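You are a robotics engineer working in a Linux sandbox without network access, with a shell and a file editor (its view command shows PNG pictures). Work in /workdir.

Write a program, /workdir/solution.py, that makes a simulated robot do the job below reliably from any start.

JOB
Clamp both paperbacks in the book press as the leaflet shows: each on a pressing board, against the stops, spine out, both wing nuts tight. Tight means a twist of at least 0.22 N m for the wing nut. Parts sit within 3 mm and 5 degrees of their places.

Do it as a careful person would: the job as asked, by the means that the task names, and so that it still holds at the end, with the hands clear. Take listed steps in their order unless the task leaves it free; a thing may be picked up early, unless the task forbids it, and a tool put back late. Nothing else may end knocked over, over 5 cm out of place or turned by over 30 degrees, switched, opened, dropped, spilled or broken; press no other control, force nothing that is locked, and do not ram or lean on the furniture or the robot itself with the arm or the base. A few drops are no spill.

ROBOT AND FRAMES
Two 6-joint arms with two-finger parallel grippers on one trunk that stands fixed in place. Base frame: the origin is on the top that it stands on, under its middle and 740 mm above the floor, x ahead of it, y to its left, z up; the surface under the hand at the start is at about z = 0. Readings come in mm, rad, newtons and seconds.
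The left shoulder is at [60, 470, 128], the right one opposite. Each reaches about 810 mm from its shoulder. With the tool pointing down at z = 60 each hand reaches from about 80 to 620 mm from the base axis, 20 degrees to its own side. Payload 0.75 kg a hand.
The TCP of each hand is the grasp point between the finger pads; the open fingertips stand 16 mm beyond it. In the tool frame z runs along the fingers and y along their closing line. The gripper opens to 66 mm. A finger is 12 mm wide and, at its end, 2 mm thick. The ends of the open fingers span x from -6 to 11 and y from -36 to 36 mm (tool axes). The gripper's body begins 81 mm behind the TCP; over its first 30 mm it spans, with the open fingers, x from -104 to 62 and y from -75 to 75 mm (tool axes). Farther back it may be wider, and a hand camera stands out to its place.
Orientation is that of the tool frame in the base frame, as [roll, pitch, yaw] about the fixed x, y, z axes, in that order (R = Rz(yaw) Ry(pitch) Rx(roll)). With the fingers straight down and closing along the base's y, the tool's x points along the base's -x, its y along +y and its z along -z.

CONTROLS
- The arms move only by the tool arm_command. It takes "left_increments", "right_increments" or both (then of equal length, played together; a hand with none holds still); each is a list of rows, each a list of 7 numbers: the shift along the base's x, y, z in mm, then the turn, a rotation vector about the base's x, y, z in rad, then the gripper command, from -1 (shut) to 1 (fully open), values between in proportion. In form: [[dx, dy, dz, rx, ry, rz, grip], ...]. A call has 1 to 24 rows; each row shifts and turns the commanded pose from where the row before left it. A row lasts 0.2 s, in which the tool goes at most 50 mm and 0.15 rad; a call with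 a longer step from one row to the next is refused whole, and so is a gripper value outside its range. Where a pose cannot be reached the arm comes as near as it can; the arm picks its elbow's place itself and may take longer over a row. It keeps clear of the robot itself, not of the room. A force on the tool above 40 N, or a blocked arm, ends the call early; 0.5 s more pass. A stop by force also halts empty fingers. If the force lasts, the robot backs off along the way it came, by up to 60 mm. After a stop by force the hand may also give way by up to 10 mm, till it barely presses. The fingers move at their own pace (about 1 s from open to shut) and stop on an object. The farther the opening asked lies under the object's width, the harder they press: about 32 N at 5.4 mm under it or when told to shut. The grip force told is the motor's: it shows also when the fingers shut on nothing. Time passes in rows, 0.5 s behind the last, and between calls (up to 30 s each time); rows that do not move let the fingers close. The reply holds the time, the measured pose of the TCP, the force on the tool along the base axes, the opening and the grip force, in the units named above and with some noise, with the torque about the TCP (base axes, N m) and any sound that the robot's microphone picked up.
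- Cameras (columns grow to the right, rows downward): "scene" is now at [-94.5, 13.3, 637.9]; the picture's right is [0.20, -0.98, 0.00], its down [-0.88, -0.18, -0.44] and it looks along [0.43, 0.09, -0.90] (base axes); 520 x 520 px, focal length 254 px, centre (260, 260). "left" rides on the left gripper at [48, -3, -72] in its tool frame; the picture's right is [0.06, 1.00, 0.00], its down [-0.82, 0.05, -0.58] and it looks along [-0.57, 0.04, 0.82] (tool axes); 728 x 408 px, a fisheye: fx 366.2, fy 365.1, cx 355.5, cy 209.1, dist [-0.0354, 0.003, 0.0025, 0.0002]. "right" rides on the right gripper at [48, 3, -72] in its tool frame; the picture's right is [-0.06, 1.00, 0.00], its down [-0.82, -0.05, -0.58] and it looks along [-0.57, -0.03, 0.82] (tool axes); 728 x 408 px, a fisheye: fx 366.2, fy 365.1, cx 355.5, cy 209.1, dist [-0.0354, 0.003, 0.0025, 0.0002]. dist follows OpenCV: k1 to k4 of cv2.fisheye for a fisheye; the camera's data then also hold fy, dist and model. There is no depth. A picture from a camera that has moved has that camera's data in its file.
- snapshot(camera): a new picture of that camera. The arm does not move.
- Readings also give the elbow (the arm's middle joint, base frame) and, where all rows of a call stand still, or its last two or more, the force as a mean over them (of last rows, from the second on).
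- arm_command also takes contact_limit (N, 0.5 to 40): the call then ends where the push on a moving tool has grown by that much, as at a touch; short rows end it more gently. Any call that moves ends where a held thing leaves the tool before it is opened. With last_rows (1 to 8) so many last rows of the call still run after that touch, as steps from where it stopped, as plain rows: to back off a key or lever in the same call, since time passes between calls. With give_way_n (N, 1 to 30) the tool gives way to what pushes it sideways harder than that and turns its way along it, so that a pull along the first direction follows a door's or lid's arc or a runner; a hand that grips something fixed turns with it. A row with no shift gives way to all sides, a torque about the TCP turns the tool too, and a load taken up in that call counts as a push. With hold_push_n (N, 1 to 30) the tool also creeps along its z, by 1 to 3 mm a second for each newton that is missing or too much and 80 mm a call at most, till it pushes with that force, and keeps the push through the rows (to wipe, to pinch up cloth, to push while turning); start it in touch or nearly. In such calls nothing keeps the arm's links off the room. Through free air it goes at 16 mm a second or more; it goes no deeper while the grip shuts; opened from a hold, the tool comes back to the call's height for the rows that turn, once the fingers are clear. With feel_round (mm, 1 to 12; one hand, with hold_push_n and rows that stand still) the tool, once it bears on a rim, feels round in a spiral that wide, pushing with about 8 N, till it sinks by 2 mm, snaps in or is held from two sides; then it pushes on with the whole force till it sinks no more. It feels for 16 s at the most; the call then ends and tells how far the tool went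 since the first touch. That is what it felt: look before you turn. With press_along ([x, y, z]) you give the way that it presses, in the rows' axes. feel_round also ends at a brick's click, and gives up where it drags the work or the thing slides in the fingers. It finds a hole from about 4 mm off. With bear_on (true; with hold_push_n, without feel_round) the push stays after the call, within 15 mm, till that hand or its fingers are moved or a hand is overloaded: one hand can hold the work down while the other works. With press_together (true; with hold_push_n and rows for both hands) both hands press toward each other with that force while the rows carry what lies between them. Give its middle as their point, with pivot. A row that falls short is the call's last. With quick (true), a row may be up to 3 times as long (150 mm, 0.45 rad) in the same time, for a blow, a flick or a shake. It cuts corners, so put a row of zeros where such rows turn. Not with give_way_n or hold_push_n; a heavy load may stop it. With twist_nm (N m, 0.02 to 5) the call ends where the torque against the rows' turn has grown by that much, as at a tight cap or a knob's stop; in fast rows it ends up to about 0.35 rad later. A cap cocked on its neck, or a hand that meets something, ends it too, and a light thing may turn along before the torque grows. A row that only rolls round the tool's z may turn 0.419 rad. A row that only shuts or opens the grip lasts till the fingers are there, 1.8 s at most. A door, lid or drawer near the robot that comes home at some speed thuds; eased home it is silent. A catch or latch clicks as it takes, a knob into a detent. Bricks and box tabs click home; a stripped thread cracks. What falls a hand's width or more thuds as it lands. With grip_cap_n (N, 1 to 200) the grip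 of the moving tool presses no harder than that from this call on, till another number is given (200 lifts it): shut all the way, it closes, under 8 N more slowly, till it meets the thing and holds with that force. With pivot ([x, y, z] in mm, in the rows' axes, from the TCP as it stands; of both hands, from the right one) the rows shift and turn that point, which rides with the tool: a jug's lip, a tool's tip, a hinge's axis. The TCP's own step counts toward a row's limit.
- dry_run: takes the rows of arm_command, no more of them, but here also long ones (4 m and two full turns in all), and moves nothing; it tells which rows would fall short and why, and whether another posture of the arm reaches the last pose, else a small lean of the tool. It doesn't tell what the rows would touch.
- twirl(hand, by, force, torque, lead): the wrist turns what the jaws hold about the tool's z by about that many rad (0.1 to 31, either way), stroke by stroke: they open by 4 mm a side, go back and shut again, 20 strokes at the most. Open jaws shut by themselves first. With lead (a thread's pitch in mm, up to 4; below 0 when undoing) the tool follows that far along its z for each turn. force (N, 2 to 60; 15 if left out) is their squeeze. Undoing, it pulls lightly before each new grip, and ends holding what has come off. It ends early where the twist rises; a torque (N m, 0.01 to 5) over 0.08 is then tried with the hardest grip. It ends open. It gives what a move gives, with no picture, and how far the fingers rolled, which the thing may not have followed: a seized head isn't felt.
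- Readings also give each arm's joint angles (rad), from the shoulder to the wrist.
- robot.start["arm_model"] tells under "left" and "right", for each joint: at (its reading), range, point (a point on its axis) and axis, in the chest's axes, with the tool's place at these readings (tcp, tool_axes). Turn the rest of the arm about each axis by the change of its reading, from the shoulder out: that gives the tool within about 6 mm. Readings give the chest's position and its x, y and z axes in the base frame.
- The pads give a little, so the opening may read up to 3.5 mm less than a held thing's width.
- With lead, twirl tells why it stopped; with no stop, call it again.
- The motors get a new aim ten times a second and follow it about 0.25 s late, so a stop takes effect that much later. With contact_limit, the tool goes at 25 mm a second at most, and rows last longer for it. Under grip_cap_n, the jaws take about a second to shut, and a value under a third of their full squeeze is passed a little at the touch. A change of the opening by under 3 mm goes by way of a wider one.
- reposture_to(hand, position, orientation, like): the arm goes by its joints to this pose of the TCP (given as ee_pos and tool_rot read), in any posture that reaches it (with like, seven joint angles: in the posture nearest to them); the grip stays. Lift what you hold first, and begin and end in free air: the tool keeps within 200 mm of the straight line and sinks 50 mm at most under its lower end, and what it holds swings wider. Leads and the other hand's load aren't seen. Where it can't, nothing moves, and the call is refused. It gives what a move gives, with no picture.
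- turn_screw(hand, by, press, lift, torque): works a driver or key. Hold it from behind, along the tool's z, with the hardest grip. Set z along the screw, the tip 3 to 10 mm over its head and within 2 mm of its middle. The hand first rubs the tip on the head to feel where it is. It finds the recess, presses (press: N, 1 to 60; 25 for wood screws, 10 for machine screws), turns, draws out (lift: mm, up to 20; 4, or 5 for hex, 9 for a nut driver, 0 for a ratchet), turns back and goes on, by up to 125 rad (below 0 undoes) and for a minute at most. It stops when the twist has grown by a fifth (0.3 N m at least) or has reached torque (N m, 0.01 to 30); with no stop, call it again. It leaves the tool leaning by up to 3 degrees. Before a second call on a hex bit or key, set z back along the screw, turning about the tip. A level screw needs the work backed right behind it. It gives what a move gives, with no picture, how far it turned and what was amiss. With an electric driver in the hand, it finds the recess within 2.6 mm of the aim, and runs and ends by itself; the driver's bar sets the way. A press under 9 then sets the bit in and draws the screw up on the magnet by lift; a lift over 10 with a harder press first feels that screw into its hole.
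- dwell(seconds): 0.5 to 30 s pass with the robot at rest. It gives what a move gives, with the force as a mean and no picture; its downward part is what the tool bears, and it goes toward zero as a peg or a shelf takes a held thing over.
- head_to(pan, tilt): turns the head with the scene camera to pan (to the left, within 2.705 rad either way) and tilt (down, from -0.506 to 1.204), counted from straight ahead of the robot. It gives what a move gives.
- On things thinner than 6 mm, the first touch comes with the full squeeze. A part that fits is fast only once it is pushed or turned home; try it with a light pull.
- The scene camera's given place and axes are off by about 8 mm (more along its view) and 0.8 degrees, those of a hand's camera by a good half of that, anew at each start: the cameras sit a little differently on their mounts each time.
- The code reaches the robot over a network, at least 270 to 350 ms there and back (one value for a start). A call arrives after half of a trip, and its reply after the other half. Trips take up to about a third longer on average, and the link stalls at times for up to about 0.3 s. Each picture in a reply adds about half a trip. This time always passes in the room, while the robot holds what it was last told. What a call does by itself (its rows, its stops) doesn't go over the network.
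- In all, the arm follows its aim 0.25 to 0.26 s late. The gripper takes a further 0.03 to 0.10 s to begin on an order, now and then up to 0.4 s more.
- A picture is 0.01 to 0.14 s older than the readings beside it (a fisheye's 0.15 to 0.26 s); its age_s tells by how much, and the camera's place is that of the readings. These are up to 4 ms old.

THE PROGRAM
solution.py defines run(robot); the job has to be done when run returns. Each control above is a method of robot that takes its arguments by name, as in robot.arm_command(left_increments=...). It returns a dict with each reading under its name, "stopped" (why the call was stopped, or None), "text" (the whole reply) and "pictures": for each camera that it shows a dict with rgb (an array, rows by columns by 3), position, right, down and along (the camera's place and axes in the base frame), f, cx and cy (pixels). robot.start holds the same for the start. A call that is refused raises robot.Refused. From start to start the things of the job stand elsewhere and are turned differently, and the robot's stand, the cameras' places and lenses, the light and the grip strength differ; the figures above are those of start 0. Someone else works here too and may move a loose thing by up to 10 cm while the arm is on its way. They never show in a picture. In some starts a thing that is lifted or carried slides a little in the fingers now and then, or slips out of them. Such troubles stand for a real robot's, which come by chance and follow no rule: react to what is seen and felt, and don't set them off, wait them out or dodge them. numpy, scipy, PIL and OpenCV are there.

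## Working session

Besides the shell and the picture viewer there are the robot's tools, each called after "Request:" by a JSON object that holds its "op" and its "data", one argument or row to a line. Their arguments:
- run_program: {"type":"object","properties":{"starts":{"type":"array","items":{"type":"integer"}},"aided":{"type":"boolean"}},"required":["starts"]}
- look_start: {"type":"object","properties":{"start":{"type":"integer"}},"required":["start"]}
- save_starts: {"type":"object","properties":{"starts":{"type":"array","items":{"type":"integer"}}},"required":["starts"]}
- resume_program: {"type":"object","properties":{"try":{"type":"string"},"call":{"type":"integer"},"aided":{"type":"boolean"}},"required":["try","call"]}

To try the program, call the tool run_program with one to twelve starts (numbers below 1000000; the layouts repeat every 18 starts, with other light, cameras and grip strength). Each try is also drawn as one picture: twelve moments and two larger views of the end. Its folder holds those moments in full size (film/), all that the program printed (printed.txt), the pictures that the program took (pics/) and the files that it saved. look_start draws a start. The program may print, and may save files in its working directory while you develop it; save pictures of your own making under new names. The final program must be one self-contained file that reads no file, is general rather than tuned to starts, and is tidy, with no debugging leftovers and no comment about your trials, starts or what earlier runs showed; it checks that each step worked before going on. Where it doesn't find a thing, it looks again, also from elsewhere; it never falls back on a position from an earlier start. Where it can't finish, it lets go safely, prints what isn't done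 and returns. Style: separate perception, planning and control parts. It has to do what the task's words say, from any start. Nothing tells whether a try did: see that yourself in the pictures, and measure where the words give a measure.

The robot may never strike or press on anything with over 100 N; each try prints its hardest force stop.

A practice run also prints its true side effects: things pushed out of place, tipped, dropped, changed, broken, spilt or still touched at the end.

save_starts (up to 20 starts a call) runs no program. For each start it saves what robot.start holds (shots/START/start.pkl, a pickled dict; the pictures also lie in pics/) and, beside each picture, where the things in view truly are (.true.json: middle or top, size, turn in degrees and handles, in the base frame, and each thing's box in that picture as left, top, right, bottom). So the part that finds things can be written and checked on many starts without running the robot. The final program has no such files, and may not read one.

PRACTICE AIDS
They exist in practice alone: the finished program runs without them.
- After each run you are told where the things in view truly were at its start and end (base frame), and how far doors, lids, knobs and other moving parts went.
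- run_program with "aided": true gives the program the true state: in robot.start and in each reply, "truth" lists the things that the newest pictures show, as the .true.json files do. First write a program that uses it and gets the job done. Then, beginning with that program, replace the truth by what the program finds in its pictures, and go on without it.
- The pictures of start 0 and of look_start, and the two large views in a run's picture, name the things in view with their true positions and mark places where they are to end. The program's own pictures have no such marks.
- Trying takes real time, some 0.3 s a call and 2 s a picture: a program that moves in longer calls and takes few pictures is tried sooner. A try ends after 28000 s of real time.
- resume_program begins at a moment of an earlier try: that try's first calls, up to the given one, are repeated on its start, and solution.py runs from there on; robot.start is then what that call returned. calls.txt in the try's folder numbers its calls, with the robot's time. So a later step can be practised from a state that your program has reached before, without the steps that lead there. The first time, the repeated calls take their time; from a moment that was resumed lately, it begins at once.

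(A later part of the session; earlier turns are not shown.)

```bash
cd /workdir && cat src/e2_eyes.py src/d_kin.py src/g_route.py src/i_plan.py
```

```text
class Eyes:
    """Takes pictures and keeps the world's estimate up with them."""

    def __init__(self, link, world):
        self.link, self.world = link, world
        pictures = link.readings["pictures"]
        self.white = {name: table_colour(data["rgb"]) for name, data in pictures.items()}

    def picture(self, name, mask=True):
        picture = Picture(self.link.call("snapshot", camera=name)["pictures"][name], self.white[name])
        picture.name = name
        if mask and name in HANDS:
            for side in (-1, 1):
                corners = on_finger(FINGER, self.world.drives[name].gap, side)
                picture.cover(carry(inverse(self.world.values[name, "mount"]), corners))
        return picture

    def screens(self, picture, but=()):
        """What may hide a thing from the camera, with poses in the camera's frame."""
        world = self.world
        solids = [(thing.shape, world.pose(thing)) for thing in world.things if thing not in but]
        solids += [(hand_shape(round(drive.gap)), world.tool(hand)) for hand, drive in world.drives.items() if hand != picture.name]
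        camera = inverse(world.camera(picture.name, picture))
        return [(shape, camera @ pose) for shape, pose in solids]

    def check_fingers(self, hand):
        """Finds where the camera sits on a hand from the outline of the open fingers."""
        picture = self.picture(hand, mask=False)
        expected, rates = self.world.relation(hand, picture, hand)
        doubt = 2 * rates @ self.world.covariance @ rates.T + spread(0.3, 0.2)
        fit = match(picture, fingers_shape(self.world.drives[hand].gap), expected, doubt)
        if fit.share > 0.7:
            self.world.absorb(fit, hand, picture, hand)
        return fit.share > 0.7

    def taken(self, thing, pose):
        """Whether another thing of the same kind is known to be at this pose."""
        return any(clearance(thing.shape, pose, other.shape, self.world.pose(other)) < -2
                   or np.linalg.norm((pose - self.world.pose(other))[:3, 3]) < 21
                   for other in self.world.things if other is not thing and other.name == thing.name)

    def see(self, picture, thing, roving=True):
        """Looks for a thing about where it should be; if roving, also where it may have got to."""
        world, screens = self.world, self.screens(picture, [thing])
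        expected, rates = relation = world.relation(picture.name, picture, thing)
        doubt = 2 * rates @ world.covariance @ rates.T + spread(0.5, 0.4)
        if world.holder(thing):
            leeway = spread((4, 1, 4), (2, 10, 2), inverse(world.values[thing]))
        elif thing in world.carrier:
            leeway = world.upright(thing, (6, 6, 4), (3, 3, 4))
        else:
            leeway = world.upright(thing, (40, 40, 4), (2.5, 2.5, 15))
        fit = match(picture, thing.shape, expected, doubt, screens)
        if roving and (fit.share < 0.75 or not fit.good):
            wider = match(picture, thing.shape, expected, doubt + leeway, screens)
            if wider.good and wider.support > max(fit.support + 12, 10):
                fit = wider
        if not fit.good or self.taken(thing, world.camera(picture.name, picture) @ fit.pose):
            return None
        if world.weigh(fit, relation)[2] > 25:
            if not roving or fit.support < 10:
                return None
            world.doubt(thing, leeway)
        world.absorb(fit, picture.name, picture, thing)
        return fit

    def look(self, name, *things, besides=()):
        """Takes a picture and tells whether the things are all seen in it; others are used if they show."""
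        picture = self.picture(name)
        seen = [self.see(picture, thing) for thing in things]
        for thing in besides:
            self.see(picture, thing, roving=False)
        return all(seen)

    def find(self, picture, things):
        """Searches the whole picture for things of one kind that aren't known."""
        world, missing = self.world, [thing for thing in things if thing not in self.world.values]
        if not missing:
            return
        camera, shape, screens = world.camera(picture.name, picture), things[0].shape, self.screens(picture)
        for fit in discover(picture, camera, shape, [shift(10 * Z) @ rest for rest in things[0].rests], screens):
            if missing and fit.good and fit.share > 0.7 and not self.taken(missing[0], camera @ fit.pose):
                thing, pose = missing.pop(0), title_first(picture, fit.pose) if shape.colour in BOOK_THICK else fit.pose
                world.place(thing, camera @ pose, (40, 40, 11), (3, 3, 10))
                world.absorb(Fit(picture, shape, pose, pose, spread(8, 4), screens), picture.name, picture, thing)

    def bare_table(self, picture):
        """A test of where this scene picture shows nothing but the table, with room round it."""
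        bare = cv2.medianBlur(np.uint8(picture.tint("table") > 0.3), 3)
        bare, camera = np.float32(cv2.erode(bare, np.ones((15, 15)))), inverse(self.world.camera("scene", picture))
        return lambda points: picture.sample(bare, picture.project(carry(camera, points))) > 0.5


class Kinematics:
    """Closed-form model of one arm, taken from the robot's own description of it."""

    def __init__(self, model, chest):
        self.used = [i for i, axis in enumerate(model["axis"]) if any(axis)]
        self.limits = np.array(model["range"])[self.used]
        frame, axes, points = shift(chest), [], []
        for i in self.used:
            axis, point = unit(model["axis"][i]), np.array(model["point"][i])
            axes.append(frame[:3, :3] @ axis)
            points.append(carry(frame, point))
            frame = frame @ turn(-model["at"][i] * axis, point)
        tool = frame @ from_axes(*model["tool_axes"], model["tcp"])
        self.signs = np.sign(np.sum(axes, axis=1))
        self.shoulder = points[1]
        self.upper = (points[2] - points[1]) * (1, 0, 1)
        self.fore = np.linalg.norm(points[4] - points[2])
        self.hand = np.linalg.norm(tool[:3, 3] - points[4])
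        self.flange = np.round(tool[:3, :3])
        self.span = np.linalg.norm(self.upper) + self.fore

    def frames(self, joints):
        """Poses of the six links, each with its origin on its joint, and of the tool."""
        frame, result = shift(self.shoulder), []
        offsets = (0 * Z, 0 * Z, self.upper, 0 * Z, self.fore * Z, 0 * Z)
        for angle, axis, offset in zip(joints * self.signs, (Z, Y, Y, Z, Y, Z), offsets):
            frame = frame @ shift(offset) @ turn(angle * axis)
            result.append(frame)
        return result + [frame @ from_axes(*self.flange.T, self.hand * Z)]

    def tool(self, joints):
        return self.frames(joints)[-1]

    def screws(self, joints):
        """Base-frame twists of the tool for a unit turn of each joint, as columns."""
        frames = self.frames(joints)
        return np.column_stack([sign * adjoint(frame)[:, column]
                                for sign, frame, column in zip(self.signs, frames, (5, 4, 4, 5, 4, 5))])

    def solve(self, poses):
        """Elbow-up joint angles for one pose or many, and the reach that is left over."""
        poses = np.asarray(poses)
        arm = poses[..., :3, 3] - self.hand * poses[..., :3, 2] - self.shoulder
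        radius, length = np.hypot(arm[..., 0], arm[..., 1]), np.linalg.norm(arm, axis=-1)
        upper, crook = np.linalg.norm(self.upper), np.arctan2(self.upper[0], self.upper[2])
        bend = np.arccos(np.clip((length ** 2 - upper ** 2 - self.fore ** 2) / (2 * upper * self.fore), -1, 1))
        rise = np.arctan2(radius, arm[..., 2]) - np.arctan2(self.fore * np.sin(bend), upper + self.fore * np.cos(bend))
        heading = np.arctan2(arm[..., 1], arm[..., 0])
        forearm = Rotation.from_euler("ZY", np.stack([heading, rise + bend], -1)).as_matrix()
        wrist = np.swapaxes(forearm, -1, -2) @ poses[..., :3, :3] @ self.flange.T
        joints = np.stack([heading, rise - crook, bend + crook,
                           np.arctan2(wrist[..., 1, 2], wrist[..., 0, 2]),
                           np.arccos(np.clip(wrist[..., 2, 2], -1, 1)),
                           np.arctan2(wrist[..., 2, 1], -wrist[..., 2, 0])], -1)
        return joints * self.signs, self.span - length

    def room(self, joints):
        """The least distance of any joint from its end stops."""
        return np.minimum(joints - self.limits[:, 0], self.limits[:, 1] - joints).min(-1)


# ============================================================================
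# Planning: room to move
# ============================================================================

def box_distance(points, boxes):
    """The least distance of the points from the boxes; below 0 if one is inside."""
    out = np.abs(points[:, None] - boxes.mean(1)) - np.ptp(boxes, axis=1) / 2
    return (np.linalg.norm(np.maximum(out, 0), axis=2) + np.minimum(out.max(2), 0)).min()


def clearance(shape, pose, other, other_pose, enough=40.0):
    """The distance between two solids, up to what is enough."""
    least, relative = enough, inverse(other_pose) @ pose
    for one, two, seen in ((shape, other, relative), (other, shape, inverse(relative))):
        points = carry(seen, one.hull)
        points = points[((points > two.bounds[0] - enough) & (points < two.bounds[1] + enough)).all(1)]
        if len(points):
            least = min(least, box_distance(points, two.boxes))
    return least


class Router:
    """Finds free ways for an arm among the things, the robot's body and the other arm."""

    SPARE_REACH, SPARE_ANGLE = 9.0, 0.1

    def __init__(self, world):
        self.world, self.body = world, body_shape([drive.arm.shoulder for drive in world.drives.values()])
        self.forearm = forearm_shape(world.drives["left"].arm.fore)

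    def limbs(self, hand, joints, gap, load=None):
        """The solids of an arm at these readings; load is a shape with its pose in the tool frame."""
        frames = self.world.drives[hand].arm.frames(joints + self.world.values[hand, "offsets"])
        tool = frames[-1] @ self.world.values[hand, "slack"]
        solids = [(hand_shape(round(gap)), tool), (self.forearm, frames[2])]
        return solids + ([(load[0], tool @ load[1])] if load else [])

    def load(self, hand):
        thing = self.world.held(hand)
        return (thing.shape, self.world.values[thing]) if thing else None

    def obstacles(self, but=(), beside=None):
        """The solids in the room; with a hand named, also the arm that works beside it."""
        world = self.world
        solids = [(thing.shape, world.pose(thing)) for thing in world.things if thing not in but and not world.holder(thing)]
        for hand, drive in world.drives.items():
            if beside not in (hand, None):
                solids += self.limbs(hand, drive.joints, drive.gap, self.load(hand))
        return solids + [(self.body, np.eye(4))]

    @staticmethod
    def room(solids, obstacles, floor=0.0):
        heights = [carry(pose, shape.hull)[:, 2].min() - floor for shape, pose in solids]
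        return min(heights + [clearance(*solid, *obstacle) for solid in solids for obstacle in obstacles])

    def allows(self, hand, joints, spare):
        within = self.world.drives[hand].arm.room(joints) > self.SPARE_ANGLE
        return (spare > self.SPARE_REACH) & within & (joints[..., 4] > 0.25) & (np.abs(joints[..., 3]) < 2.2)

    def line(self, hand, start, goal):
        """Joint readings along the straight way between two tool poses."""
        distance, angle = separation(start, goal)
        count = int(max(distance / 6, angle / 0.04)) + 2
        return self.world.joints_for(hand, [blend(start, goal, share) for share in np.linspace(0, 1, count)])[0]

    def drawn_in(self, hand, pose):
        """A tool pose moved towards the shoulder as far as the arm's reach asks."""
        inward = unit((self.world.drives[hand].arm.shoulder - carry(pose, -200 * Z)) * (1, 1, 0))
        poses = np.array([shift(drawn * inward) @ pose for drawn in range(0, 200, 4)])
        return poses[np.argmax(self.world.joints_for(hand, poses)[1] > self.SPARE_REACH)]

    def way_out(self, hand, pose, height, aside):
        """The way from a tool pose up to a height and then aside towards the arm's shoulder, as legs."""
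        top = self.drawn_in(hand, shift(max(height - pose[2, 3], 0) * Z) @ pose)
        outward = np.sign(self.world.drives[hand].arm.shoulder[1]) * Y
        return [self.line(hand, pose, top), self.line(hand, top, self.drawn_in(hand, shift(aside * outward) @ top))]

    def ways(self, hand, goal):
        """Ways to a tool pose as legs of joint readings: direct, over ever greater heights, and round by the shoulder."""
        arm = self.world.drives[hand].arm
        for aside, height, detour in itertools.product((0, 130), (0, 200, 260, 320, 380), (False, True)):
            out, back = (self.way_out(hand, pose, height, aside) for pose in (self.world.tool(hand), goal))
            corners = [out[-1][-1], back[-1][-1]]
            if detour:
                middle = np.mean(corners, axis=0)
                corners.insert(1, np.array([middle[0], -0.45, 1.75, 0, 1.75, middle[5]]))
            across = [np.linspace(a, b, int(np.abs(a - b).max() / 0.03) + 2) for a, b in zip(corners, corners[1:])]
            legs = out + across + [leg[::-1] for leg in back[::-1]]
            legs = [leg for leg in legs if np.ptp(leg, axis=0).max() > 1e-4] or legs[-1:]
            if all(np.abs(np.diff(leg, axis=0)).max() < 0.3 and arm.room(leg).min() > 0 for leg in legs):
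                yield legs

    def route(self, hand, goal):
        """The first way to a tool pose that keeps the widest margin; None if all are too tight."""
        drive, obstacles, load = self.world.drives[hand], self.obstacles(beside=hand), self.load(hand)

        @functools.cache
        def room_and_place(joints):
            joints = np.array(joints)
            return self.room(self.limbs(hand, joints, drive.gap, load), obstacles, 25.0), drive.arm.tool(joints)[:3, 3]

        ends = [room_and_place(tuple(joints)) for joints in (drive.joints, self.world.joints_for(hand, goal)[0])]

        def free(joints, margin):
            room, place = room_and_place(tuple(joints))
            return room >= min([margin] + [near - 3 + margin / 160 * np.linalg.norm(place - end) for near, end in ends])

        ways = list(self.ways(hand, goal))
        for margin, legs in itertools.product((25, 15, 8), ways):
            if all(free(joints, margin) for joints in np.vstack(legs)[::3]):
                return legs
        return None


# ============================================================================
# Planning: which hand takes a thing how, and where it hands the thing over
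# ============================================================================

# A thing's poses that one grasp has to serve, the first being where it rests
Stop = collections.namedtuple("Stop", "poses cost")
Leg = collections.namedtuple("Leg", "hand grasp stop final")


def stop_at(pose, cost=0.0, rise=40.0):
    return Stop(np.array([pose, shift(rise / 2 * Z) @ pose, shift(rise * Z) @ pose]), cost)


def lowest(shape, pose):
    return carry(pose, shape.hull)[:, 2].min()


class Planner:
    """Chooses hands, grasps and places by reach and by room."""

    LOW_THINGS, REGRASP = 36.0, 7.0
    TIPS = np.array([(-2.6, 0, FINGERTIP), (7.3, 0, FINGERTIP)])
    BODY = np.array([(62, 22, -62), (-104, 30, -81), (40, 75, -81), (-40, 75, -81)])

    def __init__(self, world, router):
        self.world, self.router = world, router

    def strain(self, hand, tools):
        """How awkward these tool poses are; infinite where the arm can't take them."""
        joints, spare = self.world.joints_for(hand, tools.reshape(-1, 4, 4))
        up, height = tools[..., 2, :3].reshape(-1, 3), tools[..., 2, 3].ravel()
        body = height + (up[:, [0, 2]] @ self.BODY[:, [0, 2]].T - np.abs(up[:, 1:2]) * self.BODY[:, 1]).min(1)
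        room = self.world.drives[hand].arm.room(joints)
        cost = np.maximum(40 - spare, 0) / 10 + 5 * np.maximum(0.35 - room, 0) + np.arccos(np.clip(-up[:, 2], -1, 1))
        cost += np.maximum(np.abs(joints[:, 3]) - 1, 0) + np.maximum(70 - body, 0) / 20
        return np.where(self.router.allows(hand, joints, spare) & (body > self.LOW_THINGS), cost, np.inf).reshape(tools.shape[:-2])

    def roomy(self, hand, tools, gap, but=(), margin=3.0):
        """Whether the hand and its forearm keep off the things at all these tool poses."""
        obstacles = self.router.obstacles(but)
        return all(self.router.room(self.router.limbs(hand, joints, gap), obstacles, -margin - 3) > margin
                   for joints in self.world.joints_for(hand, tools)[0])

    def choose(self, options, but=(), gap=66.0, margin=3.0):
        """Of (cost, hand, tool poses) the cheapest that can be done, as (hand, tool poses)."""
        options = [(cost + self.strain(hand, np.array(tools)).max(), hand, tools) for cost, hand, tools in options]
        for cost, hand, tools in sorted(options, key=lambda option: option[0]):
            if np.isfinite(cost) and self.roomy(hand, tools, gap, but, margin):
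                return hand, tools
        return None, None

    def viewpoint(self, hand, point, distance, unlike=()):
        """A tool pose from which the hand's camera looks at a point, near the present one or unlike others."""
        options, now = [], self.world.tool(hand)
        for heading, lean in itertools.product(np.arange(0, 360, 30) * DEG, np.array([0, 20, 35]) * DEG):
            tool = turn(heading * Z) @ turn(lean * Y) @ pointing(0 * Z, Y, -Z)
            tool = shift(point - carry(tool @ MOUNTS[hand], distance * Z)) @ tool
            turns = [separation(tool, other)[1] for other in unlike]
            options.append((-3 * min(*turns, 1.6) if turns else 2 * separation(tool, now)[1], hand, [tool]))
        _, tools = self.choose(options, margin=25.0)
        return tools and tools[0]

    def free_places(self, thing, bare):
        """Stops on the bare table where a thing may be set down."""
        places = np.array(list(itertools.product(range(-20, 500, 30), range(-300, 301, 30), [0])))
        stops = []
        for rest, yaw in itertools.product(thing.rests, np.arange(0, 360, 30) * DEG):
            pose = turn(yaw * Z) @ rest
            footprint = carry(pose, thing.shape.hull) * (1, 1, 0)
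            stops += [stop_at(shift(place) @ pose, self.REGRASP) for place in places[bare(places[:, None] + footprint).all(1)]]
        return stops

    def next_leg(self, thing, targets, grasps, between=()):
        """The first leg of the cheapest way that takes a thing to one of the targets, held by one of the grasps."""
        pose, holder = self.world.pose(thing), self.world.holder(thing)
        ways = [(hand, grasp) for hand in HANDS for grasp in thing.grasps]
        fit = np.array([any(grasp is other for other in grasps) for _, grasp in ways])
        if holder:
            tool = inverse(self.world.values[thing])
            alike = min(range(len(ways)), key=lambda i: np.dot((1, 60), separation(ways[i][1].pose, tool)))
            ways.append((holder, ways[alike][1]._replace(pose=tool)))
            fit = np.append(fit, fit[alike] and separation(ways[alike][1].pose, tool)[1] < 0.35)
        stops = [stop_at(pose), *targets, *between]
        final = np.isin(np.arange(len(stops)), np.arange(len(targets)) + 1)
        poses, costs = np.array([stop.poses for stop in stops]), np.array([stop.cost for stop in stops])
        floors = np.array([lowest(thing.shape, stop.poses[0]) for stop in stops])
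        table = np.zeros((len(stops), len(ways)))
        for i, (hand, grasp) in enumerate(ways):
            tools = np.concatenate([poses @ grasp.pose, poses[:, :1] @ grasp.pose @ shift(-30 * Z)], axis=1)
            strain = self.strain(hand, tools).max(1)
            tips = tools[:, 0, 2, 3] + (tools[:, 0, 2, :3] @ self.TIPS.T).min(1)
            allowed = (tips > floors - 2.5) & (fit[i] | ~final) & (final | (strain < 4.5) | (np.arange(len(stops)) == 0))
            table[:, i] = np.where(allowed, strain + grasp.cost / 2, np.inf)
        if holder:
            table[0] = [np.inf] * (len(ways) - 1) + [0]
        for _ in range(400):
            chain = self.cheapest(table, costs, final)
            if chain is None:
                break
            tight = [(stop, way) for stop, way in chain
                     if not (holder and stop == 0) and not self.serves(thing, stops[stop], *ways[way], final[stop] or stop == 0)]
            if not tight:
                return Leg(*ways[chain[0][1]], stops[chain[1][0]], final[chain[1][0]])
            for stop, way in tight:
                table[stop, way] = np.inf
        return None

    def serves(self, thing, stop, hand, grasp, given):
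        """Whether there is room for a grasp at a stop; a place that is only chosen needs more."""
        tools = [stop.poses[0] @ grasp.pose, stop.poses[-1] @ grasp.pose]
        return self.roomy(hand, tools, grasp.opening, [thing], -0.5 if given else 12.0)

    @staticmethod
    def cheapest(table, costs, final):
        """The cheapest chain of (stop, way) pairs from stop 0 to a final stop."""
        to_go = np.where(final, costs, np.inf)
        for _ in range(2):
            held = (table + to_go[:, None]).min(0)
            to_go = np.where(final, costs, costs + (table + held).min(1))
            to_go[0] = np.inf
        stop, chain = 0, []
        while not final[stop]:
            held = (table + to_go[:, None]).min(0)
            way = (table[stop] + held).argmin()
            if not np.isfinite(table[stop, way] + held[way]):
                return None
            chain += [(stop, way), ((table[:, way] + to_go).argmin(), way)]
            stop = chain[-1][0]
        return chain


def plate_stops(press, height):
    """A board or the platen at its height in the press, either way round, and over the studs."""
    levels = (height, STUD_TOP, STUD_TOP + 12)
    return [Stop(np.array([press @ flat(0, 0, level, yaw) for level in levels]), 0.0) for yaw in (0, np.pi)]


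def wiggle(size):
    """Shifts and turns that rub a plate's two holes round on the studs."""
    k = np.arange(1, 23)
    sizes = size * np.interp(k, (0, 4, 10, 19, 22), (0, 0, 1, 1, 0))
    return np.column_stack([0.8 * sizes * np.cos(1.05 * k), sizes * np.sin(1.05 * k), sizes * np.sin(0.65 * k) / 130])


def guesses():
    """Shifts and turns at which to try a plate on the studs, the likeliest first."""
    steps = sorted(itertools.product((0, -1, 1), repeat=3), key=lambda step: np.abs(step).sum())
    return np.array([steps[0], *steps[:15]]) * (2.4, 2.4, DEG)


BOOK_SHORT = 20.0


def book_tilted(book, height, tilt):
    """In the press's frame: a book that stands on its fore edge, short of the stops, with the spine raised."""
    return turn(-tilt * X, np.array([0, STOP_Y - BOOK_SHORT, height])) @ shift(-BOOK_SHORT * Y) @ book_seat(book, height)


def book_seat(book, height):
    return shift(0, STOP_Y - BOOK_WIDTH / 2, height + book.shape.bounds[1, 2])


def book_stops(press, book, height):
    stops = []
    for tilt in np.array([30, 37, 44, 51]) * DEG:
        tilted = book_tilted(book, height, tilt)
        spine = np.array([0, -BOOK_WIDTH / 2, 0])
        lowered = shift(carry(book_tilted(book, height, 0), spine) - carry(tilted, spine) - 20 * Y) @ tilted @ shift(20 * Z)
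        stops.append(Stop(press @ np.array([tilted, lowered, shift(25 * Z) @ tilted @ shift(-50 * Y)]), abs(tilt - 37 * DEG) * 6))
    return stops


def spine_pushes(seat, short):
    """Ways to push a book to its seat with the fingertips, from so far short of it."""
    options = []
    for hand, lean in itertools.product(HANDS, np.array([10, 22, 35, 50, 60]) * DEG):
        tool = turn(lean * X) @ pointing(0 * Z, -X, -Z)
        tool = shift(np.array([0, -BOOK_WIDTH / 2, -2]) - carry(tool, (-5.5, 0, FINGERTIP))) @ tool
        options.append((4 * abs(lean - 22 * DEG), hand, [seat @ shift(y * Y) @ tool for y in (-short, 0)]))
    return options


def nut_stops(press, side, height):
    levels = (height, STUD_TOP, STUD_TOP + 8)
    return [Stop(np.array([press @ flat(side * STUD_X, 0, level, yaw) for level in levels]), 0.0) for yaw in np.arange(4) * np.pi / 2]
```

```bash
cd /workdir && cat src/f_drive.py src/h_hand.py src/j_skills.py 
```

```text
# ============================================================================
# Control: one arm's motion
# ============================================================================

class Link:
    """The robot with its newest readings."""

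    def __init__(self, robot):
        self.robot, self.readings = robot, dict(robot.start)

    def call(self, control, **arguments):
        reply = getattr(self.robot, control)(**arguments)
        self.readings.update(reply)
        return reply


class Drive:
    """Moves an arm's joint readings along paths, leading each joint by its friction and its load."""

    BAND = np.array([1.3, 12.5, 4.5, 0.8, 3.5, 2.8]) / 1000
    NOTCH = np.array([0.9, 1.0, 1.2, 1.8, 1.8, 1.8]) / 1000
    STIFFNESS = np.array([400, 380, 400, 150, 150, 60]) * 1000.0
    OPEN = 66.0

    def __init__(self, link, hand):
        self.link, self.hand = link, hand
        self.arm = Kinematics(link.readings["arm_model"][hand], link.readings["chest position"])
        self.aim, self.sag, self.lead = self.joints, np.zeros(6), np.zeros(6)
        self.opening = self.OPEN

    def read(self, name):
        return np.array(self.link.readings[f"{self.hand}_{name}"])

    @property
    def joints(self):
        return self.read("joint angles")[self.arm.used]

    @property
    def gap(self):
        return float(self.read("finger_gap"))

    def anchor(self):
        """Makes the commanded pose a known one."""
        self.aim = self.joints
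        pose = self.arm.tool(self.aim)
        self.link.call("reposture_to", hand=self.hand, position=pose[:3, 3].tolist(), like=self.read("joint angles").tolist(),
                       orientation=Rotation.from_matrix(pose[:3, :3]).as_euler("xyz").tolist())

    def send(self, steps, **options):
        """Plays rows of shifts and turns; returns why they were stopped, if they were."""
        grip = float(np.clip(2 * self.opening / self.OPEN - 1, -1, 1))
        rows = [[*map(float, step), grip] for step in steps]
        for first in range(0, len(rows), 24):
            reply = self.link.call("arm_command", **{f"{self.hand}_increments": rows[first:first + 24]}, **options)
            if reply["stopped"]:
                self.aim, self.lead = self.joints, np.zeros(6)
                return reply["stopped"]
        return None

    def open_to(self, opening):
        if opening != self.opening:
            self.opening = opening
            self.send(np.zeros((1, 6)))

    def follow(self, path, touching=False, push=(0, 0, 0), rest=1, **options):
        """Passes through these joint readings, one to a row, while a push of the tool (N) builds up.

        In touch with something, a lag isn't taken for sag.
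        """
        start = previous = self.joints
        pose, steps, plain = self.arm.tool(self.aim), [], self.aim - self.lead
        side = np.clip((plain - start - self.sag) / self.BAND, -1, 1)
        needed = np.abs(np.array(path) - start).max(0) > self.NOTCH
        lead = np.r_[push, np.cross(pose[:3, 3], push)] @ self.arm.screws(start) / self.STIFFNESS
        for joints, fresh in zip(path, np.minimum(np.arange(1, len(path) + 1) / min(len(path), 4), 1)):
            side = np.clip(side + 2 * (joints - previous) / self.NOTCH, -1, 1)
            self.aim = np.where(needed, joints + self.sag + side * self.BAND, plain) + fresh * lead + (1 - fresh) * self.lead
            previous, before, pose = joints, pose, self.arm.tool(self.aim)
            step = np.concatenate([pose[:3, 3] - before[:3, 3], rotation_of(pose @ inverse(before))])
            parts = int(max(np.linalg.norm(step[:3]) / 49, np.linalg.norm(step[3:]) / 0.149)) + 1
            steps += [step / parts] * parts
        self.lead = lead
        stopped = self.send(steps + [np.zeros(6)] * rest, **options)
        if not touching and not stopped:
            lag = self.aim - self.joints
            slid = np.abs(self.joints - start) > 3 * self.NOTCH
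            self.sag = np.where(slid, lag - side * self.BAND, np.clip(self.sag, lag - self.BAND, lag + self.BAND))
        return stopped


class Trouble(Exception):
    """A step didn't work out."""


class Hand:
    """Moves a tool to true poses."""

    def __init__(self, name, world, router):
        self.name, self.world, self.router, self.drive = name, world, router, world.drives[name]

    @property
    def pose(self):
        return self.world.tool(self.name)

    @property
    def home(self):
        shoulder = self.drive.arm.shoulder
        return pointing((shoulder[0] + 210, 1.06 * shoulder[1], 300), Y, -Z)

    def paced(self, leg, pace):
        """A leg as rows of at most so many mm, that begin and end softly."""
        tools = [self.drive.arm.tool(joints) for joints in leg]
        gaps = np.array([separation(a, b) for a, b in zip(tools, tools[1:])])
        efforts = np.maximum.reduce([gaps[:, 0], 280 * gaps[:, 1], 260 * np.abs(np.diff(leg, axis=0)).max(1)])
        along = np.append(0, np.cumsum(efforts + 1e-9))
        count = int(np.ceil(along[-1] / pace)) + 2 * (along[-1] > 12)
        speeds = np.minimum(np.minimum(np.arange(count), np.arange(count)[::-1]) + 1, 3)
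        marks = along[-1] * np.cumsum(speeds) / speeds.sum()
        return list(np.column_stack([np.interp(marks, along, column) for column in np.transpose(leg)]))

    def holding_at(self, pose):
        """The tool pose that brings the held thing to this pose."""
        return pose @ inverse(self.world.values[self.world.held(self.name)])

    def go(self, path, **options):
        stopped = self.drive.follow(path, **options)
        if stopped:
            raise Trouble(f"the {self.name} hand was stopped: {stopped}")

    def travel(self, goal):
        """Goes to a pose in free air, or as near as the arm reaches, round what is in the way."""
        legs = self.router.route(self.name, self.router.drawn_in(self.name, goal))
        if legs is None:
            raise Trouble(f"the {self.name} hand has no free way")
        self.go([row for leg in legs for row in self.paced(leg, 24.0 if self.world.held(self.name) else 34.0)], rest=2)

    def park(self):
        if separation(self.pose, self.home)[0] > 40:
            self.travel(self.home)

    def glide(self, *goals, pace=12.0, **options):
        """Goes along straight lines."""
        poses = [self.pose, *goals]
        path = np.vstack([self.router.line(self.name, a, b) for a, b in zip(poses, poses[1:])])
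        if np.abs(np.diff(path, axis=0)).max() > 0.3:
            raise Trouble(f"the {self.name} arm can't follow the line")
        self.go(self.paced(path, pace), **options)

    def trace(self, poses, **options):
        """Passes through tool poses, one to a row, in touch with something."""
        self.go(self.world.joints_for(self.name, poses)[0], touching=True, **options)

    def settle(self, goal, within=0.8, tries=4, lever=100.0):
        """Goes to a pose and corrects till it is off by no more than this sideways."""
        for _ in range(tries):
            off = goal[:3, 3] - self.pose[:3, 3]
            if max(np.hypot(*off[:2]), abs(off[2]) / 1.5, lever * separation(goal, self.pose)[1]) < within:
                break
            self.glide(goal, pace=8.0)

    def withdraw(self, distance):
        self.glide(self.router.drawn_in(self.name, self.pose @ shift(-distance * Z)))

    def lift(self, height, **options):
        self.glide(self.router.drawn_in(self.name, shift(height * Z) @ self.pose), **options)


# ============================================================================
# Control: finding, taking and setting down things
# ============================================================================

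def require(condition, complaint):
    if not condition:
        raise Trouble(complaint)


class Handler:
    """Knows the things on the table and gets any of them into a hand that can put it in its place."""

    def __init__(self, robot):
        self.link = Link(robot)
        self.world = World({hand: Drive(self.link, hand) for hand in HANDS})
        self.eyes, self.router = Eyes(self.link, self.world), Router(self.world)
        self.planner = Planner(self.world, self.router)
        self.hands = {hand: Hand(hand, self.world, self.router) for hand in HANDS}
        self.press, self.leaflet = Thing("press", press_shape(), [shift(0, 0, 0)]), Thing("leaflet", leaflet_shape())
        self.boards, self.nuts = [make_board(), make_board()], [make_nut(), make_nut()]
        self.books, self.platen = [make_book("green"), make_book("pink")], make_platen()
        self.kinds = [[self.press], self.boards, self.books[:1], self.books[1:], [self.platen], self.nuts]
        self.grasps = {}

    def use(self, name):
        """Gives a hand the room to work in."""
        self.hands[HANDS[name == "left"]].park()
        return self.hands[name]

    def park(self):
        for hand in self.hands.values():
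            hand.park()

    def scan(self, pan=0.0, tilt=1.0):
        """Brings all loose things up to date from a scene picture, with the hands out of the way."""
        world = self.world
        self.park()
        self.link.call("head_to", pan=pan, tilt=tilt)
        picture = self.eyes.picture("scene")
        for kind in self.kinds:
            for thing in kind:
                loose = thing in world.values and thing not in world.carrier
                if loose and not self.eyes.see(picture, thing) and thing is not self.press:
                    world.forget(thing)
            self.eyes.find(picture, kind)
        leaflet = find_leaflet(picture, world.camera("scene", picture))
        if leaflet is not None:
            world.place(self.leaflet, leaflet, 10, 3)
        return picture

    def search(self, thing):
        """Looks round with the head, then with the hands, till the thing is known."""
        for pan, tilt in ((0.0, 1.0), (0.5, 1.0), (-0.5, 1.0), (0.0, 1.2)):
            if thing not in self.world.values:
                self.scan(pan, tilt)
        for x, y in itertools.product((400, 200, 560), (-280, -80, 120, 340)):
            if thing not in self.world.values and self.view(HANDS[y < 0], np.array([x, y, 0]), 330):
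                self.eyes.find(self.eyes.picture(HANDS[y < 0]), next(kind for kind in self.kinds if thing in kind))
        require(thing in self.world.values, f"the {thing.name} isn't to be seen")

    def view(self, name, point, distance, unlike=()):
        """Aims a hand's camera at a point, if it can."""
        tool = self.planner.viewpoint(name, point, distance, unlike)
        if tool is not None:
            hand = self.use(name)
            hand.drive.open_to(Drive.OPEN)
            hand.travel(tool)
        return tool is not None

    def calibrate(self):
        """Finds each arm's and camera's errors by looking at the press from several sides."""
        world, press = self.world, self.press
        for name in HANDS:
            self.hands[name].drive.anchor()
            self.eyes.check_fingers(name)
        self.search(press)
        world.place(press, levelled(world.pose(press), 0), (30, 30, 0.4), (0.15, 0.15, 5))
        for name in HANDS:
            views, seen = [], 0
            for thing in [press, self.platen, *self.boards, press] * 2:
                while seen < 4 and thing in world.values:
                    if not self.view(name, carry(world.pose(thing), thing.shape.bounds.mean(0)), 290, views):
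                        break
                    views.append(world.tool(name))
                    if not self.eyes.look(name, thing):
                        break
                    seen += 1
            require(seen, f"the {name} hand's camera sees nothing that it knows")

    def fetch(self, thing, targets, grasps=None):
        """Takes a thing so that a hand can bring it to one of the targets; returns the hand and that target."""
        world, grasps = self.world, grasps or thing.grasps
        for _ in range(8):
            self.search(thing)
            leg = self.planner.next_leg(thing, targets(), grasps)
            if leg is None:
                bare = self.eyes.bare_table(self.scan())
                self.search(thing)
                leg = self.planner.next_leg(thing, targets(), grasps, self.handover_places(thing, bare))
            require(leg, f"no hand can bring the {thing.name} to its place")
            hand = self.use(leg.hand)
            if world.holder(thing) or self.take(hand, thing, leg.grasp):
                if leg.final:
                    return hand, leg.stop.poses[0]
                self.set_down(hand, leg.stop.poses[0])
        raise Trouble(f"the {thing.name} doesn't stay where it was")

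    def handover_places(self, thing, bare):
        places = self.planner.free_places(thing, bare)
        if thing in self.nuts and self.world.carrier.get(self.platen) is self.press:
            handle = self.world.pose(self.platen)
            places += [stop_at(handle @ flat(x, 0, HANDLE_TOP, yaw), 2 * Planner.REGRASP, 24)
                       for x in (-35, 0, 35) for yaw in np.arange(0, 360, 15) * DEG]
        return places

    def take(self, hand, thing, grasp):
        """Grasps and lifts a thing; gives up if it is found far from where the grasp was planned."""
        world, planned = self.world, self.world.pose(thing)
        hand.drive.open_to(grasp.opening)
        for back in (110, 45):
            hand.travel(world.pose(thing) @ grasp.pose @ shift(-back * Z))
            if not self.eyes.look(hand.name, thing):
                world.forget(thing)
                return False
            distance, angle = separation(planned, world.pose(thing))
            if distance > 35 or angle > 0.35:
                return False
        hand.settle(world.pose(thing) @ grasp.pose @ shift(-24 * Z), 2.0, 2)
        require(self.eyes.look(hand.name, thing), f"the {thing.name} is out of sight")
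        hand.settle(world.pose(thing) @ grasp.pose, 1.2, 3)
        hand.drive.open_to(0)
        require(abs(hand.drive.gap - grasp.width + 1) < 3.5, f"the fingers missed the {thing.name}")
        in_tool = inverse(hand.pose) @ world.pose(thing)
        in_tool = shift(-carry(in_tool, grasp.pose[:3, 3])[1] * Y) @ in_tool
        world.place(thing, in_tool, 1.5, 2.0, hand.name)
        self.grasps[hand.name] = grasp
        hand.lift(40, pace=8.0)
        self.check_hold(hand)
        return True

    def check_hold(self, hand, *others, besides=()):
        """Makes sure that a hand still has its thing, and sees how it lies in the fingers."""
        thing = self.world.held(hand.name)
        require(hand.drive.gap > self.grasps[hand.name].width - 5, f"the {thing.name} slipped out")
        return self.eyes.look(hand.name, thing, *others, besides=besides)

    def set_down(self, hand, pose):
        """Stands the held thing on what is below this pose."""
        hand.travel(hand.holding_at(shift(40 * Z) @ pose))
        self.check_hold(hand)
        hand.settle(hand.holding_at(shift(8 * Z) @ pose), 1.5, 3)
        hand.glide(hand.holding_at(shift(-1.5 * Z) @ pose), pace=3.0, touching=True)
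        thing = self.let_go(hand)
        self.world.place(thing, shift(*(self.world.pose(thing) - pose)[:2, 3], 0) @ pose, (2, 2, 0.7), (0.7, 0.7, 3))
        hand.withdraw(40)
        if not self.eyes.look(hand.name, thing):
            self.world.forget(thing)

    def let_go(self, hand):
        thing = self.world.held(hand.name)
        self.world.place(thing, self.world.pose(thing), 3, 3)
        hand.drive.open_to(self.grasps[hand.name].opening)
        return thing
```

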